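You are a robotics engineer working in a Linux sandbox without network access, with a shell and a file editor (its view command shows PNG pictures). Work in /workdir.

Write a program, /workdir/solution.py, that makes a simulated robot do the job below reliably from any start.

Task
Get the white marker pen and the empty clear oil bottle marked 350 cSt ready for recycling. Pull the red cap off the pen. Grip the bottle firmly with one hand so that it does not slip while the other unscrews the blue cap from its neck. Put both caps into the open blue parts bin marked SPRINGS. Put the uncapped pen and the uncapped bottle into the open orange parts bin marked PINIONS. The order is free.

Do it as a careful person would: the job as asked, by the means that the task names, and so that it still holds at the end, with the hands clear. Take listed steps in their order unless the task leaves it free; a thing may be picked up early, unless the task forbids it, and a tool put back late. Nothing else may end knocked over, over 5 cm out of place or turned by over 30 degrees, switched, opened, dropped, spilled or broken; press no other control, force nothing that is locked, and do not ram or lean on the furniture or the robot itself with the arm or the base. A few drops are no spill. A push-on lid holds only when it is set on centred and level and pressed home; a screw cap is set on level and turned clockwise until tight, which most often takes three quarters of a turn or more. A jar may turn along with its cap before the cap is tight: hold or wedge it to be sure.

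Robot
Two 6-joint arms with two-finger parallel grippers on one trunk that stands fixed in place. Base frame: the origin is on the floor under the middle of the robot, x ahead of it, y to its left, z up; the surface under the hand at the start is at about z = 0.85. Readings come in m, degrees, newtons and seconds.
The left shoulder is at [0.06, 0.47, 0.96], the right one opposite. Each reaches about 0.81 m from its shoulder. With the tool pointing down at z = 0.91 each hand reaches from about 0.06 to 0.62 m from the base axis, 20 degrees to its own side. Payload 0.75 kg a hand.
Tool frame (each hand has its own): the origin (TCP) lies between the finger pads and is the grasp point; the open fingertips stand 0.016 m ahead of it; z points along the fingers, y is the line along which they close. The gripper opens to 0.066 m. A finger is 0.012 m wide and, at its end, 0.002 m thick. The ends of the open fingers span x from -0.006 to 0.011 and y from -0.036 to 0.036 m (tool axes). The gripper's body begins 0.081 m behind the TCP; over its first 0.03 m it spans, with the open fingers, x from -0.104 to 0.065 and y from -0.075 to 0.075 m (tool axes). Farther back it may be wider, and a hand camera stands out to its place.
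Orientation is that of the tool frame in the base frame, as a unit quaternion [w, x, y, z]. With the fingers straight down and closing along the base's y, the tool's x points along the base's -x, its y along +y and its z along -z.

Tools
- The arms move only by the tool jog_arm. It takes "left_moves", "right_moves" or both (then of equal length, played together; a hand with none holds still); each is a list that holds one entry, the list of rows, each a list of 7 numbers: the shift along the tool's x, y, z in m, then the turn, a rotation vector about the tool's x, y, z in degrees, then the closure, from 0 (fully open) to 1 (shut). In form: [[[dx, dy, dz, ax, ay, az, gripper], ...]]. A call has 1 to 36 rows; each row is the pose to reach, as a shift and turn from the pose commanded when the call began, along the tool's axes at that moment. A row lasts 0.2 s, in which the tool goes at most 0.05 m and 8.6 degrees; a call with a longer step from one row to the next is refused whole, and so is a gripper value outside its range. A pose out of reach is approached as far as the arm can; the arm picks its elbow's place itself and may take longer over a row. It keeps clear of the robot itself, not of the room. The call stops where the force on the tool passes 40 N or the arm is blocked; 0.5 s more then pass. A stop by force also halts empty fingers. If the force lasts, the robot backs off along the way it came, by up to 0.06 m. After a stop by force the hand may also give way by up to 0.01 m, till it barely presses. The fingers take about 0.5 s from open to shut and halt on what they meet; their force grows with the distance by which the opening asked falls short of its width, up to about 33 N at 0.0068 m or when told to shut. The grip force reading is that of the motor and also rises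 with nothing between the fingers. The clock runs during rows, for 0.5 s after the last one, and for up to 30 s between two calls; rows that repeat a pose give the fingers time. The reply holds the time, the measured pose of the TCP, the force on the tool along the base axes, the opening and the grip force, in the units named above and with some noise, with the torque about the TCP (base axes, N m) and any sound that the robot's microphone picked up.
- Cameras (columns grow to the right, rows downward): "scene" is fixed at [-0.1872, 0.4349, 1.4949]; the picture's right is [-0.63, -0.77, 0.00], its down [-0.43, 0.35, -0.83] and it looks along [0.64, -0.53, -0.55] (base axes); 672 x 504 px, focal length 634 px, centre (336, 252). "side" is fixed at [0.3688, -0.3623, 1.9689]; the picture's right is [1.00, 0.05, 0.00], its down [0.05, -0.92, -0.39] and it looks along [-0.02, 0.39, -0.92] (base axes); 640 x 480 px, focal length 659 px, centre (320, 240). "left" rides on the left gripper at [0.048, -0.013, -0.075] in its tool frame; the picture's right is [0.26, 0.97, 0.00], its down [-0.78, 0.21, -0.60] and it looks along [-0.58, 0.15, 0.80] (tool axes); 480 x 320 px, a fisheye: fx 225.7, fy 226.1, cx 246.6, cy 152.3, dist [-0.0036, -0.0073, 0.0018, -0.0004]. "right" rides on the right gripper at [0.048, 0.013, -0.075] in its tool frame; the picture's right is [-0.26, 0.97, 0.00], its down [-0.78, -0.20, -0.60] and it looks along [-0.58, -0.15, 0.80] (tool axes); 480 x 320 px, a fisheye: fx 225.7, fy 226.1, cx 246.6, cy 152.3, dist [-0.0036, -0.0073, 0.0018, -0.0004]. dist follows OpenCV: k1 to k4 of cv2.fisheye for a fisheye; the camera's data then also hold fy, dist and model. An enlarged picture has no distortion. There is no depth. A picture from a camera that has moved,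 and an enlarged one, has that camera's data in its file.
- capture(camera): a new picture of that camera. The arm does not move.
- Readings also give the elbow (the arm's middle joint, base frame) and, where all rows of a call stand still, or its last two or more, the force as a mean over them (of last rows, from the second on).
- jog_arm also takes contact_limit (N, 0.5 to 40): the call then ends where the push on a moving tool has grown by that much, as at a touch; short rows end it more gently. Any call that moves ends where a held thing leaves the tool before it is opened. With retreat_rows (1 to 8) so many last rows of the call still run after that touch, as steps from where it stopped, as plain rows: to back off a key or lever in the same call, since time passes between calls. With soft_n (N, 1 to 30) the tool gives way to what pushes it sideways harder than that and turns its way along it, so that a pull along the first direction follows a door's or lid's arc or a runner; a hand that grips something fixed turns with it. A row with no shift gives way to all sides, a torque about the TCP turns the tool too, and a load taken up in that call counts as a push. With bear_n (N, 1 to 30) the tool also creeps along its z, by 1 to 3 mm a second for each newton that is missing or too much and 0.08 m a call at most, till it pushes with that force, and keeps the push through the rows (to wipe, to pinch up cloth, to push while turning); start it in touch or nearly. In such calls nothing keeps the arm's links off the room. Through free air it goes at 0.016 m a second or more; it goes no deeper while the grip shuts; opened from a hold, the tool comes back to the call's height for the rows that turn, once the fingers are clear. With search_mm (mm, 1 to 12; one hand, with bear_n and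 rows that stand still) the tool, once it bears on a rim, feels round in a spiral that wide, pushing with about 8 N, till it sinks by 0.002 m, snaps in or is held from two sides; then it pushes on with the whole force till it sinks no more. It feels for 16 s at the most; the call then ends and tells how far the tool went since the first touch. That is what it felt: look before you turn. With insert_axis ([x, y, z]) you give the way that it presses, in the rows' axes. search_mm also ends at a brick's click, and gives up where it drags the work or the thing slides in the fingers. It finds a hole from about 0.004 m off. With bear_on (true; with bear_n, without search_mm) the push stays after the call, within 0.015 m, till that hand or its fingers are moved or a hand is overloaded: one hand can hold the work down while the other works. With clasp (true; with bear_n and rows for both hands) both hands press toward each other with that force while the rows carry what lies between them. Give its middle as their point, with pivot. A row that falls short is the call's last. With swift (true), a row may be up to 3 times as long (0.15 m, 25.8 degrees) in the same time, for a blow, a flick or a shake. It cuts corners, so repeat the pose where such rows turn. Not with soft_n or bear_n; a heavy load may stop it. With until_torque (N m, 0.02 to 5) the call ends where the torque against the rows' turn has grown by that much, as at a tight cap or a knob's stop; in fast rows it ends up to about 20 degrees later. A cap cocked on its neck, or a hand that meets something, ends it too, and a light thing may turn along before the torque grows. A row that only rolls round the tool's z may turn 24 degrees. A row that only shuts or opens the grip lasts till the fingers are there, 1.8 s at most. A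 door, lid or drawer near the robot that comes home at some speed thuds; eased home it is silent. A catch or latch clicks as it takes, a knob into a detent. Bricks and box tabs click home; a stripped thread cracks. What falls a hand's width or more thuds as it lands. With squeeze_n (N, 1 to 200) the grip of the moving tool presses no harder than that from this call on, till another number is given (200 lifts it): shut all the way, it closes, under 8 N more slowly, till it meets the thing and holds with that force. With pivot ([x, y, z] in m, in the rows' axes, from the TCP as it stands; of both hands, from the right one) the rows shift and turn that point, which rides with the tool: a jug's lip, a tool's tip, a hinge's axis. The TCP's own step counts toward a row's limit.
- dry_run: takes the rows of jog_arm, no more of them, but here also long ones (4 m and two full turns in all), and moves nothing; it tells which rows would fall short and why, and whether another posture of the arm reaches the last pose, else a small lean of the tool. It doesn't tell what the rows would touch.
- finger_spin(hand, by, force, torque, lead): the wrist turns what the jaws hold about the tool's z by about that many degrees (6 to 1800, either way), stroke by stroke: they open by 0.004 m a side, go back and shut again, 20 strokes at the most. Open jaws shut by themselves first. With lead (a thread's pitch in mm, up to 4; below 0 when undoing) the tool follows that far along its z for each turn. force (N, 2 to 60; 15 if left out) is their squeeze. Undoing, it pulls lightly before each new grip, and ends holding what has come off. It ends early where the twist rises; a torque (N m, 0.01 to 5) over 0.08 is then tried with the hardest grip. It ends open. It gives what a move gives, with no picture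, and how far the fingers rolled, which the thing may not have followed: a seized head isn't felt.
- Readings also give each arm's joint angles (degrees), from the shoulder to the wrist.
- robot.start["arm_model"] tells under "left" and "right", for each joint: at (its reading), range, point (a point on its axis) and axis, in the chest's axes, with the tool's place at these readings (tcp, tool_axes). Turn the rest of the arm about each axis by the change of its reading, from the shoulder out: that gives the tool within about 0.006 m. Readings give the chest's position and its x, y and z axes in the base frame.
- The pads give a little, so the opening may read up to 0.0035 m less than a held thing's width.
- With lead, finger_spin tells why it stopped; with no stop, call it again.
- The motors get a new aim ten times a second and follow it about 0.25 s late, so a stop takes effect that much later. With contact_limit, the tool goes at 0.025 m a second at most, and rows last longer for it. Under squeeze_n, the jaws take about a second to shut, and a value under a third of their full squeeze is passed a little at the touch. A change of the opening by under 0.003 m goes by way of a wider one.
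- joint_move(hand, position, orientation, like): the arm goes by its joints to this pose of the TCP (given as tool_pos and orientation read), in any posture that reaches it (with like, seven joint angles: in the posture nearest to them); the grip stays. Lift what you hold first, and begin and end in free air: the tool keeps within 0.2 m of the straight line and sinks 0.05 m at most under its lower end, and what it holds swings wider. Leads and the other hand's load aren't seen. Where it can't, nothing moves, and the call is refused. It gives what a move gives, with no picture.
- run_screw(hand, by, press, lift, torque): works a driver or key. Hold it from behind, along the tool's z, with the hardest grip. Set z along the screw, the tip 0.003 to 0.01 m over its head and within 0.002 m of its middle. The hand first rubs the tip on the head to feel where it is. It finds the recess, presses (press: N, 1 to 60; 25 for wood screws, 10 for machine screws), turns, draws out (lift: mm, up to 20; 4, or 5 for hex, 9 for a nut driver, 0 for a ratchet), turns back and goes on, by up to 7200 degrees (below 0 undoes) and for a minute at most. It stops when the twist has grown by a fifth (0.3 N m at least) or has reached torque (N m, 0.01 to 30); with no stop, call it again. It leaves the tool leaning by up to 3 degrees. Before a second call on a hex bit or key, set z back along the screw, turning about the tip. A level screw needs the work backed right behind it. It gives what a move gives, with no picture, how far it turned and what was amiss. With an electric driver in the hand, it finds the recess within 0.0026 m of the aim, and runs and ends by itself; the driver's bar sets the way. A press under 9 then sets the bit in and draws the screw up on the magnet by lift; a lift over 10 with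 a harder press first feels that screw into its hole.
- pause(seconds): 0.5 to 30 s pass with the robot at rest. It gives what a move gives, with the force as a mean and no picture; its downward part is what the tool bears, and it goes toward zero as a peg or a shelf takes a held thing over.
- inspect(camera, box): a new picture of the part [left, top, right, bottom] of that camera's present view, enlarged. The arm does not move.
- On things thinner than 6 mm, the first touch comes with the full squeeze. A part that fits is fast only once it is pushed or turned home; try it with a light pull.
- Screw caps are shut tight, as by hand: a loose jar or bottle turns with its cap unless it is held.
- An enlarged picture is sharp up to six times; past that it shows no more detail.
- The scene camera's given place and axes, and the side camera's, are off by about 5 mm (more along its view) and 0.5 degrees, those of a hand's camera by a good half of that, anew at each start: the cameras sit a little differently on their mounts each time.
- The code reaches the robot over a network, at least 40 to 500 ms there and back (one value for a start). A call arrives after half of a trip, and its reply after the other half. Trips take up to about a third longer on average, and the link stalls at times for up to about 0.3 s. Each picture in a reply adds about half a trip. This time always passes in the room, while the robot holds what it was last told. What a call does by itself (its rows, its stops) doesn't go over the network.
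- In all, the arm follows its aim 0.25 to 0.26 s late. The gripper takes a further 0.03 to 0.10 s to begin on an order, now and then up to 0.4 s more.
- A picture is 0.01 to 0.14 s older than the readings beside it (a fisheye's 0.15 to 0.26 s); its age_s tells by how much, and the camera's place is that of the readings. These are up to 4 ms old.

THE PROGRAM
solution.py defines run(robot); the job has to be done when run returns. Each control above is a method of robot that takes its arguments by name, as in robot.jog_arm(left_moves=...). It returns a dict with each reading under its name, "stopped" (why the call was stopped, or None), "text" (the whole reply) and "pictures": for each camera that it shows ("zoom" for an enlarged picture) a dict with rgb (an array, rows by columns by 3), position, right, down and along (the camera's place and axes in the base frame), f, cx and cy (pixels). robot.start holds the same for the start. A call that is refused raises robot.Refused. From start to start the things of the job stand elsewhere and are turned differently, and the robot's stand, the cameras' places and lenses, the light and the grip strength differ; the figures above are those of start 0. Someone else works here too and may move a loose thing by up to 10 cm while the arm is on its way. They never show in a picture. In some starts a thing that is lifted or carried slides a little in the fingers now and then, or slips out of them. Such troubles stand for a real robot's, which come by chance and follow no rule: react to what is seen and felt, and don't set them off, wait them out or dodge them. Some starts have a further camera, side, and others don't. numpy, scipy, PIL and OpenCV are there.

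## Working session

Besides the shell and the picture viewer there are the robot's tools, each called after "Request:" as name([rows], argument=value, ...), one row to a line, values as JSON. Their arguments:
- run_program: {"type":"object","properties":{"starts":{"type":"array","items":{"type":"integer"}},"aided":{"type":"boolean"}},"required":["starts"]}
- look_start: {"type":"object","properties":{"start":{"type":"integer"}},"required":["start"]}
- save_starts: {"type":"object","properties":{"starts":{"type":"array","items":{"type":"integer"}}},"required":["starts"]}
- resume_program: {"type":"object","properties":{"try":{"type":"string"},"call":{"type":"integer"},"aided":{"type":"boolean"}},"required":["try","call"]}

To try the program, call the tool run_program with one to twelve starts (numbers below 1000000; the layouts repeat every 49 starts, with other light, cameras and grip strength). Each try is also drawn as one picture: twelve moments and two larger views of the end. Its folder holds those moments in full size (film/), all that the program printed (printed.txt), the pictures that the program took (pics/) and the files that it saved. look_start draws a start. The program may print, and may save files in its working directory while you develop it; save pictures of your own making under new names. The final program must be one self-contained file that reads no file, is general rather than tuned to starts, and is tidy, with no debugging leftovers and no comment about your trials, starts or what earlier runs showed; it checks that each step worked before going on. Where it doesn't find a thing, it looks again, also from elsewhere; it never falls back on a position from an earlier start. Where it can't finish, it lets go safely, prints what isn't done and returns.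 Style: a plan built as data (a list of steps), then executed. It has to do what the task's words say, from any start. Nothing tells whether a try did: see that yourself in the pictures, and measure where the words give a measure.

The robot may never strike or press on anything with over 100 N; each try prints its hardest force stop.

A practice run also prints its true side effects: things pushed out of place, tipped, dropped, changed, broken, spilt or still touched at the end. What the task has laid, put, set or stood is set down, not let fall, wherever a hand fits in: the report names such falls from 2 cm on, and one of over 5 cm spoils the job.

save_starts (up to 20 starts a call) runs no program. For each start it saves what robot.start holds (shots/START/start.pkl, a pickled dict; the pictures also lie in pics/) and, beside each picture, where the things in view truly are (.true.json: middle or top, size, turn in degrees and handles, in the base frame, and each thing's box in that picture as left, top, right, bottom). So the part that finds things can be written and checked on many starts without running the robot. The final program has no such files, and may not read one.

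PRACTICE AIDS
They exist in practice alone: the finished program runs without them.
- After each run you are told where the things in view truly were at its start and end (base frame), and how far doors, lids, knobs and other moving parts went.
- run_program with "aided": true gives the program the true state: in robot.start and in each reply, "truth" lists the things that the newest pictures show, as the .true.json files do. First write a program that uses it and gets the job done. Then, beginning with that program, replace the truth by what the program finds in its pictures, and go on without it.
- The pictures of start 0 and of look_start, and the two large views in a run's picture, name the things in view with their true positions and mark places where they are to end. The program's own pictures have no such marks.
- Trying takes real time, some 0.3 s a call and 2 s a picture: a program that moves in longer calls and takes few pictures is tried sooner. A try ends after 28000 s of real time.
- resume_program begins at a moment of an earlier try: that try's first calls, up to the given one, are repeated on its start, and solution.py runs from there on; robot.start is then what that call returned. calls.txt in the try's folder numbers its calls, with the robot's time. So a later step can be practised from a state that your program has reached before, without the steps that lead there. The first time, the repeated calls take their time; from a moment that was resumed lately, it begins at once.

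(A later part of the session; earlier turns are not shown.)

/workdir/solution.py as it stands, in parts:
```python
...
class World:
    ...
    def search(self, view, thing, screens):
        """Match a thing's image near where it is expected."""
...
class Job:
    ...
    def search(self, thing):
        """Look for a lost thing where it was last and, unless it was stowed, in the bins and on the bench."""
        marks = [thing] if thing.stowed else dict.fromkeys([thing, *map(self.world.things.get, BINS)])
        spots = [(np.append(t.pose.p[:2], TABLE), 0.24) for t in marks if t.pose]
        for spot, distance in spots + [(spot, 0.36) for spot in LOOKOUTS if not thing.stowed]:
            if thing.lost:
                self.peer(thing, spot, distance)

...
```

```bash
cd /workdir && sed -n 1421,1900p solution.py
```

```text
        self.world.survey_bench(views)

    # Looking

    def capture(self, camera):
        return self.world.view(camera, self.pilot.call("capture", camera=camera)["pictures"][camera])

    def seek(self, views, suspects=()):
        """Find the lost and the suspect things anew.  What lies in a bin moves with it."""
        world = self.world
        for thing in world.separate():
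            if thing.lost or thing in suspects:
                before = thing.pose
                contents = [t for t in world.known() if t is not thing and self.lies_in(t, thing)]
                thing.lost = not find(world, views, thing) and not thing.holder
                thing.stowed = thing.stowed and (thing.lost or bool(world.bin_at(thing.pose.p)))
                if contents and norm(thing.pose.p - before.p) > 0.008:
                    way = thing.pose.R[:, 0] * np.sign(thing.pose.R[:, 0] @ before.R[:, 0])
                    for content in contents:
                        world.let_go(content, Pose(thing.pose.p, axes(Z, way)) @ before.inverse() @ content.pose)

    def look(self, cameras, *needed):
        """Look with some cameras; with more till the needed things are seen; with all if one is amiss."""
        world, views, seen, suspects = self.world, [], set(), set()
        holders = [thing.holder for thing in needed if thing.holder]
        for camera in dict.fromkeys([*cameras, *holders, *world.cameras, *HANDS]):
            if len(views) >= len(cameras) and not suspects and seen.issuperset(needed):
                return
            views.append(self.capture(camera))
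            shown, missing = world.observe(views[-1])
            seen |= shown
            suspects |= missing | {t for t in needed if t in shown and not t.holder and camera in HANDS
                                   and paleness(world, views[-1], t) < -0.3}
        if suspects:
            world.doubt(0.01)
        self.seek(views, suspects | set(needed) - seen)

    def confirm(self, cameras, thing):
        """Check that a thing is still where the plan has it."""
        before = self.world.where(thing)
        self.look(cameras, thing)
        after = self.world.where(thing)
        axis = 0 if thing.name in BINS else 2
        if thing.holder and self.is_empty(thing.holder):
            raise Trouble(f"the {thing.name} has slipped out of the {thing.holder} hand")
        if thing.lost or norm(after.p - before.p) > 0.025 or after.R[:, axis] @ before.R[:, axis] < 0.96:
            raise Trouble(f"the {thing.name} is not where it was")

    def check_load(self, hand):
        """Check that a hand still has its load, and see how that lies between the fingers now."""
        thing = self.world.held(hand)
        if self.is_empty(hand):
            raise Trouble(f"the {thing.name} has slipped out of the {hand} hand")
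        self.world.loosen(thing.name, GRIPPED)
        self.look([hand])

    def peer(self, thing, spot, distance):
        """Look for a thing from above a spot, with a free hand if there is one."""
        world = self.world
        hands = HANDS if spot[1] > 0 else HANDS[::-1]
        for hand in [h for h in hands if not world.held(h)] or hands:
            score, pose = plan_look(world, hand, spot, distance)
            if score > 0:
                with contextlib.suppress(Trouble):
                    self.make_way(hand, [pose])
                    self.pilot.travel(hand, world.arms[hand].angles(pose), None if world.held(hand) else OPEN)
                    return self.look([hand], thing)

    def search(self, thing):
        """Look for a lost thing where it was last and, unless it was stowed, in the bins and on the bench."""
        marks = [thing] if thing.stowed else dict.fromkeys([thing, *map(self.world.things.get, BINS)])
        spots = [(np.append(t.pose.p[:2], TABLE), 0.24) for t in marks if t.pose]
        for spot, distance in spots + [(spot, 0.36) for spot in LOOKOUTS if not thing.stowed]:
            if thing.lost:
                self.peer(thing, spot, distance)

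    def locate(self, *things):
        """Make sure of where things are, looking from other places if need be."""
        world = self.world
        self.look(world.cameras, *[t for t in world.separate() if t.lost and not t.stowed])
        if any(thing.lost for thing in things):
            self.clear_away()
            self.look(world.cameras, *things)
        for thing in things:
            self.search(thing)
            if thing.lost:
                raise Missing(f"the {thing.name} is nowhere to be seen")

    def review(self):
        """Take the hands away and look whether all that was stowed still lies in its bin."""
        self.clear_away()
        self.look(self.world.cameras, *self.world.separate())
        for thing in self.world.separate():
            if thing.stowed:
                self.search(thing)
        self.clear_away()

    def is_empty(self, hand):
        return self.world.opening[hand] < 0.006

    def lies_in(self, thing, container):
        at_rest = not thing.holder and (thing.stowed or not thing.lost)
        return at_rest and self.world.bin_at(thing.pose.p) is container

    # Moving out of the way

    def park(self, hand):
        if not self.world.held(hand) and abs(self.world.joints(hand) - PARK).max() > 10 * DEG:
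            self.pilot.travel(hand, PARK)

    def clear_away(self):
        for hand in HANDS:
            with contextlib.suppress(Trouble):
                self.park(hand)

    def make_way(self, hand, poses):
        """Take the other hand away from where this one is to go."""
        world, aside = self.world, other(hand)
        if not world.held(aside):
            return self.park(aside)
        mine, room = Room(world, hand, alone=True), Room(world, aside)
        for swing, lift in itertools.product(range(0, 90, 12), (0, 6, 12)):
            goal = world.joints(aside) - np.array([swing, lift, 0, 0, 0, 0]) * DEG
            mine.limbs = Room.limbs_of(world, aside, goal)
            if (min(mine.gap_to(world.arms[hand].angles(pose)) for pose in poses) >= ROOMY
                    and room.gap(goal) > 0.03):
                if swing or lift:
                    self.pilot.travel(aside, goal)
                return
        raise Trouble(f"the {aside} hand can't make way")

    def withdraw(self, hand):
        """Take a hand out from among the things: back along its fingers or up, whichever is freer."""
        world, arm = self.world, self.world.arms[hand]
        room, tool = Room(world, hand), world.tool(hand)
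        if room.gap(world.joints(hand)) < 0.02:
            def freedom(way):
                qs = [arm.angles(tool.shifted(way * t)) for t in (0.2, 0.5, 1)]
                return sum(map(room.gap, qs)) + min(0, arm.slack(qs[-1]))
            ways = [STANDOFF * unit(share * Z - (1 - share) * tool.R[:, 2]) for share in (0.1, 0.5, 1)]
            self.pilot.glide(hand, tool.shifted(max(ways, key=freedom)), tries=1)

    def recover(self):
        """After trouble: note what has slipped, and free the hands."""
        world = self.world
        for hand in HANDS:
            if thing := world.held(hand):
                with contextlib.suppress(Trouble):
                    self.pilot.jaws(hand, 0)
                if self.is_empty(hand):
                    world.let_go(thing, world.where(thing))
                    thing.lost = True
        for hand in sorted(HANDS, key=lambda h: world.held(h) is not None):
            with contextlib.suppress(Trouble):
                if not world.held(hand) and self.pilot.closure[hand] == 1:
                    self.pilot.jaws(hand, world.opening[hand] + RELEASE)
                self.withdraw(hand)

    # Gripping and letting go

    def take(self, hand, thing, hold, inner):
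        """Bring a hand to a grip on a thing, looking on the way, and shut it."""
        world, pilot, opening = self.world, self.pilot, hold.opening
        arm = world.arms[hand]

        def aim(distance):
            return backed(settled(world, thing, world.where(thing) @ inner, opening), distance)

        if not thing.holder:
            self.make_way(hand, [aim(0), aim(STANDOFF)])
            above = hovering(Room(world, hand, opening), aim(STANDOFF), thing)
            if above:
                pilot.travel(hand, arm.angles(above), opening)
                self.confirm([hand, *world.cameras], thing)
        pilot.travel(hand, arm.angles(aim(STANDOFF)), opening)
        for distance, cameras in ((0.03, world.cameras), (0.01, [])):
            self.confirm([hand, *cameras], thing)
            if Room(world, hand, but=thing).rate([aim(0), aim(distance)], 0.02, -0.002) < 0:
                raise Trouble(f"the way to the {thing.name} is not free")
            pilot.glide(hand, aim(distance), 0.002 + distance / 10)
        pilot.glide(hand, aim(0), 0.0025, 2)
        self.shut(hand, thing, hold)

    def shut(self, hand, thing, hold):
        self.pilot.jaws(hand, 0)
        if not hold.width - 0.0045 < self.world.opening[hand] < hold.width + 0.003:
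            raise Trouble(f"the {hand} hand did not get the {thing.name}")

    def attach(self, hand, thing, pose):
        """Note that a thing, last seen at pose, now lies centred between a hand's fingers."""
        inner = self.world.tool(hand).inverse() @ pose
        inner = Pose(inner.p * [1, 0, 1], axes(inner.R[:, 2] * [1, 0, 1], inner.R[:, 0]))
        self.world.put(thing, inner, GRIPPED, hand)
        thing.lost = thing.stowed = False

    def fetch(self, thing, options, sequel):
        """Pick a thing up by the best (hand, hold, handicap) from which the sequel can be planned.

        For cramped places each hold is also weighed with the jaws less wide open.
        """
        world, choices = self.world, []
        snug = [(hand, hold._replace(opening=(hold.width + hold.opening) / 2), handicap + 0.5)
                for hand, hold, handicap in options]
        for hand, hold, handicap in sorted(options + snug, key=lambda option: option[2]):
            if any(choice[0] > 12.1 - handicap for choice in choices):
                break
            score, inner = (-1, None) if world.held(hand) else plan_pick(world, hand, thing, hold)
            if score > 0:
                saved, opening = world.save(), world.opening[hand]
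                thing.pose, thing.holder, world.opening[hand] = inner.inverse(), hand, hold.width
                score += 10 * (sequel()[0] > 0) - handicap
                world.restore(saved)
                world.opening[hand] = opening
                choices.append((score, hand, hold, inner))
        if not choices:
            raise Trouble(f"neither hand can get at the {thing.name}")
        _, hand, hold, inner = max(choices, key=lambda choice: choice[0])
        self.take(hand, thing, hold, inner)
        self.attach(hand, thing, thing.pose)
        lift = 0.07 if world.bin_at(world.where(thing).p) else 0.03
        self.pilot.glide(hand, world.tool(hand).shifted(Z * lift))
        self.check_load(hand)
        self.look(world.cameras)

    def planned(self, thing, sequel):
        """The plan of the sequel for a held thing, which is set down for another grip if there is none."""
        for _ in range(2):
            score, plan = sequel()
            if score > 0:
                return plan
        self.set_down(thing)
        raise Trouble(f"the {thing.name} needs another grip")

    def set_down(self, thing):
        score, pose = plan_release(self.world, thing, None)
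        if score < 0:
            raise Trouble(f"no room to set the {thing.name} down")
        self.release(thing, None, pose)

    def give_up(self, thing):
        """Set a thing down on the bench if a hand still has it."""
        for _ in range(3):
            if thing.holder:
                try:
                    self.set_down(thing)
                except Trouble:
                    self.recover()

    def release(self, thing, target, inner):
        """Lower a held thing to a pose in a bin or on the bench, let go and draw back."""
        world, pilot, hand = self.world, self.pilot, thing.holder
        grip_then = thing.pose

        def aim(height):
            return ((target.pose @ inner if target else inner) @ thing.pose.inverse()).shifted(Z * height)

        def check(*cameras):
            world.loosen(thing.name, GRIPPED)
            if target:
                self.confirm([hand, *cameras], target)
            else:
                self.look([hand, *cameras])
            if self.is_empty(hand) or np.greater(thing.pose.apart(grip_then), (0.012, 15 * DEG)).any():
                raise Trouble(f"the {thing.name} has slid in the fingers")

        self.make_way(hand, [aim(0), aim(STANDOFF)])
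        pilot.travel(hand, world.arms[hand].angles(aim(STANDOFF + 0.01)))
        check(*world.cameras)
        if Room(world, hand).rate([aim(0), aim(0.025)], 0.012, -0.004) < 0:
            raise Trouble(f"the way down is not free for the {thing.name}")
        for height in (0.045, 0.012):
            pilot.glide(hand, aim(height), 0.0025 + height / 30)
            check()
        pilot.glide(hand, aim(0), 0.004, 2)
        if self.is_empty(hand):
            raise Trouble(f"the {thing.name} has slipped out of the {hand} hand")
        pose, tool = world.where(thing), aim(0)
        pilot.jaws(hand, world.opening[hand] + RELEASE)
        for nudged in [t for t in world.known() if t is target or target and self.lies_in(t, target)]:
            world.loosen(nudged.name, RESTING / 5)
        world.let_go(thing, pose)
        thing.stowed = bool(target)
        pilot.glide(hand, tool.shifted(Z * 0.03), tries=1)
        pilot.glide(hand, tool.shifted(Z * (STANDOFF + 0.015)), tries=1)

    # Taking caps off

    def apart(self, axis, cap_hand):
        return (self.world.tool(cap_hand).p - self.world.tool(other(cap_hand)).p) @ axis

    def pull(self, thing, cap_hand):
        """Draw the hands apart till the cap is well clear; either arm may have to do most of it."""
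        axis = self.world.where(thing).R[:, 2]
        start = self.apart(axis, cap_hand)
        for share in (0.5, 0.15, 0.85, 0.15):
            lack = 2 * PULL - (self.apart(axis, cap_hand) - start)
            if lack < 0.025 or any(map(self.is_empty, HANDS)):
                return
            with contextlib.suppress(Trouble):
                self.pilot.shove({cap_hand: axis * lack * share, other(cap_hand): -axis * lack * (1 - share)})
        raise Trouble(f"the cap does not come off the {thing.name}")

    def unscrew(self, thing, cap_hand):
        """Turn the cap stroke by stroke under a light pull, till it comes away."""
        world, pilot, holder = self.world, self.pilot, other(cap_hand)
        hold, tension = HOLDS[thing.name]["cap"], 0.02
        across = world.tool(cap_hand).R[:, 0] @ world.where(thing).R
        inner = Pose(Z * (thing.seat + TIP - hold.depth), axes(-Z, across))
        for _ in range(5):
            axis = world.where(thing).R[:, 2]
            start = self.apart(axis, cap_hand)
            try:
                pilot.shove({holder: -axis * tension, cap_hand: axis * 0.002})
                pilot.shove({cap_hand: 0 * axis}, -STROKE)
                if self.apart(axis, cap_hand) - start < 0.006:
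                    pilot.shove({holder: axis * tension, cap_hand: -axis * 0.002})
            except Trouble:
                tension *= 0.7
            if self.apart(axis, cap_hand) - start > 0.006 or any(map(self.is_empty, HANDS)):
                return
            pilot.jaws(cap_hand, hold.opening)
            back = world.joints(cap_hand)
            back[5] = world.arms[cap_hand].angles(world.where(thing) @ inner)[5]
            pilot.follow(cap_hand, [sweep(world.arms[cap_hand], world.joints(cap_hand), back, False)])
            self.confirm([cap_hand], thing)
            pilot.glide(cap_hand, world.where(thing) @ inner, 0.002)
            self.shut(cap_hand, thing, hold)
        raise Trouble(f"the cap does not come off the {thing.name}")

    def sort_out(self, thing, cap_hand, inners):
        """After a pull, note which hand has what.  inners: the thing's pose in each hand before it."""
        world, cap, holder = self.world, thing.cap, other(cap_hand)
        seated = Pose(Z * thing.seat)
        thing.cap = None
        self.attach(holder, thing, world.tool(holder) @ inners[holder])
        self.attach(cap_hand, cap, world.tool(cap_hand) @ inners[cap_hand] @ seated)
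        full = [hand for hand in HANDS if not self.is_empty(hand)]
        if len(full) < 2:
            joined = "pop" not in self.pilot.heard
            if full:
                lacking, place = (cap, seated) if full == [holder] else (thing, Pose())
                world.put(lacking, inners[full[0]] @ place, 2 * GRIPPED, full[0])
                view = self.capture(full[0])
                match = world.search(view, lacking, world.screens(view, lacking))
                joined = match.score > 0.5 if match.share > 0.4 else joined
                self.attach(other(full[0]), lacking, world.where(lacking))
            if joined:
                hand = (full or [holder])[0]
                thing.cap, cap.pose, cap.holder = cap, None, None
                self.attach(hand, thing, world.tool(hand) @ inners[hand])
            raise Trouble(f"a hand has lost its hold on the {thing.name}")

    # The steps of the plan

    def uncap(self, thing):
        """Lift a thing, take its other part with the other hand, and pull or unscrew the cap off."""
        world, pilot, holds = self.world, self.pilot, HOLDS[thing.name]
        bins = [world.things[name] for name in BINS]
        self.locate(thing, *bins)
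        nearer = HANDS[int(bins[0].pose.p[1] < bins[1].pose.p[1])]

        def roles():
            """The hand that gets the cap, and the hold that is left for the free hand."""
            by_cap = thing.pose.inverse().p[2] > thing.seat - 0.015
            return (thing.holder, holds["body"]) if by_cap else (other(thing.holder), holds["cap"])

        def sequel():
            return plan_meeting(world, thing, *roles())

        if not thing.holder:
            options = [(hand if part == "cap" else other(hand), holds[part], 3 * (hand != nearer) + 0.2 * k)
                       for hand in (nearer, other(nearer)) for k, part in enumerate(holds)]
            self.fetch(thing, options, sequel)
        first, (cap_hand, hold) = thing.holder, roles()
        self.park(other(first))
        tool, inner = self.planned(thing, sequel)
        pose = tool @ thing.pose
        pilot.travel(first, world.arms[first].angles(tool))
        pilot.glide(first, tool)
        self.check_load(first)
        if np.greater(world.where(thing).apart(pose), (0.02, 12 * DEG)).any():
            raise Trouble(f"the {thing.name} has slid in the fingers")
        self.take(other(first), thing, hold, inner)
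        pose, pilot.heard = world.where(thing), ""
        inners = {hand: world.tool(hand).inverse() @ pose for hand in HANDS}
        self.attach(other(cap_hand), thing, pose)
        if thing.name == "bottle":
            self.unscrew(thing, cap_hand)
        self.pull(thing, cap_hand)
        self.sort_out(thing, cap_hand, inners)
        for hand in HANDS:
            self.check_load(hand)

    def stow(self, thing, target):
        """Lay a thing in a bin, picking it up first if no hand has it, and see that it lies there."""
        self.locate(thing, target)

        def sequel():
            return plan_release(self.world, thing, target)

        if not self.lies_in(thing, target):
            if not thing.holder:
                hands = HANDS if target.pose.p[1] > 0 else HANDS[::-1]
                hold = LOOSE_HOLDS[thing.name]
                self.fetch(thing, [(hand, hold, 0.5 * k) for k, hand in enumerate(hands)], sequel)
            hand = thing.holder
            self.release(thing, target, self.planned(thing, sequel))
            self.look([hand], target, thing)
            self.search(thing)
        thing.stowed = self.lies_in(thing, target)
        if not thing.stowed:
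            raise Trouble(f"the {thing.name} is not in the {target.name}")


# ---------------------------------------------------------------- the plan

Step = namedtuple("Step", "action names")

PLAN = [
    Step("uncap", ["pen"]),
    Step("stow", ["red cap", "blue bin"]),
    Step("stow", ["pen", "orange bin"]),
    Step("uncap", ["bottle"]),
    Step("stow", ["blue cap", "blue bin"]),
    Step("stow", ["bottle", "orange bin"]),
]
ATTEMPTS = 6


def state(job, step):
    """A step is done, due, or waits for a cap to come off."""
    thing, *rest = [job.world.things[name] for name in step.names]
    if step.action == "uncap":
        return "due" if thing.cap else "done"
    if thing.cap or thing not in job.world.separate():
        return "waiting"
    return "done" if job.lies_in(thing, *rest) else "due"


def work(job, attempts):
    """Do the steps that are due, those first whose thing is in a hand."""
    things = job.world.things
    while due := [k for k, step in enumerate(PLAN) if state(job, step) == "due" and attempts[k] < ATTEMPTS]:
        k = min(due, key=lambda k: things[PLAN[k].names[0]].holder is None)
        step = PLAN[k]
        attempts[k] += 1
        try:
            getattr(job, step.action)(*[things[name] for name in step.names])
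        except Trouble as trouble:
            print(f"{step.action} {step.names[0]}: {trouble}")
            job.recover()
            attempts[k] += 2 * isinstance(trouble, Missing)
            if attempts[k] >= ATTEMPTS:
                job.give_up(things[step.names[0]])


def run(robot):
    """Work through the plan, look the result over, and take up again what is found undone."""
    job, attempts = Job(robot), [0] * len(PLAN)
    for _ in range(3):
        work(job, attempts)
        job.review()
        undone = [step for step in PLAN if state(job, step) != "done"]
        if not undone:
            print("Done: both caps are in the blue bin, the pen and the bottle in the orange bin.")
            break
    for step in undone:
        print("Not done:", step.action, " in the ".join(step.names))
    for thing in job.world.separate():
        if thing.stowed and thing.lost:
            print(f"The {thing.name} was laid in its bin, but the last pictures do not show it.")
```

```bash
cd /workdir && python3 -m pyflakes solution.py 2>&1 | head; grep -nE "open\(|truth|pickle|import os|json" solution.py; python3 - <<'E'
import random,glob,re
used={int(re.search(r'start(\d+)',d).group(1)) for d in glob.glob('runs/*')}
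random.seed(20261223)
lay=list(range(49)); random.shuffle(lay)
out=[]
for l in lay:
    while True:
        s=random.randrange(100,20000)*49+l
        if s not in used and s<1000000: break
    out.append(s)
for k in range(0,49,12): print(out[k:k+12])
E
```

```text
python3.13: No module named pyflakes
[478952, 414233, 172325, 104834, 39391, 954594, 490885, 144813, 848953, 924985, 196504, 923494]
[979423, 208186, 713415, 641802, 767068, 901270, 382845, 628332, 627720, 654238, 279897, 459248]
[408796, 780019, 270411, 696012, 526716, 893444, 21934, 410359, 698269, 379164, 88368, 719370]
[251318, 107474, 58353, 922239, 250397, 801097, 276513, 405865, 268573, 824179, 528742, 526050]
[641697]
```

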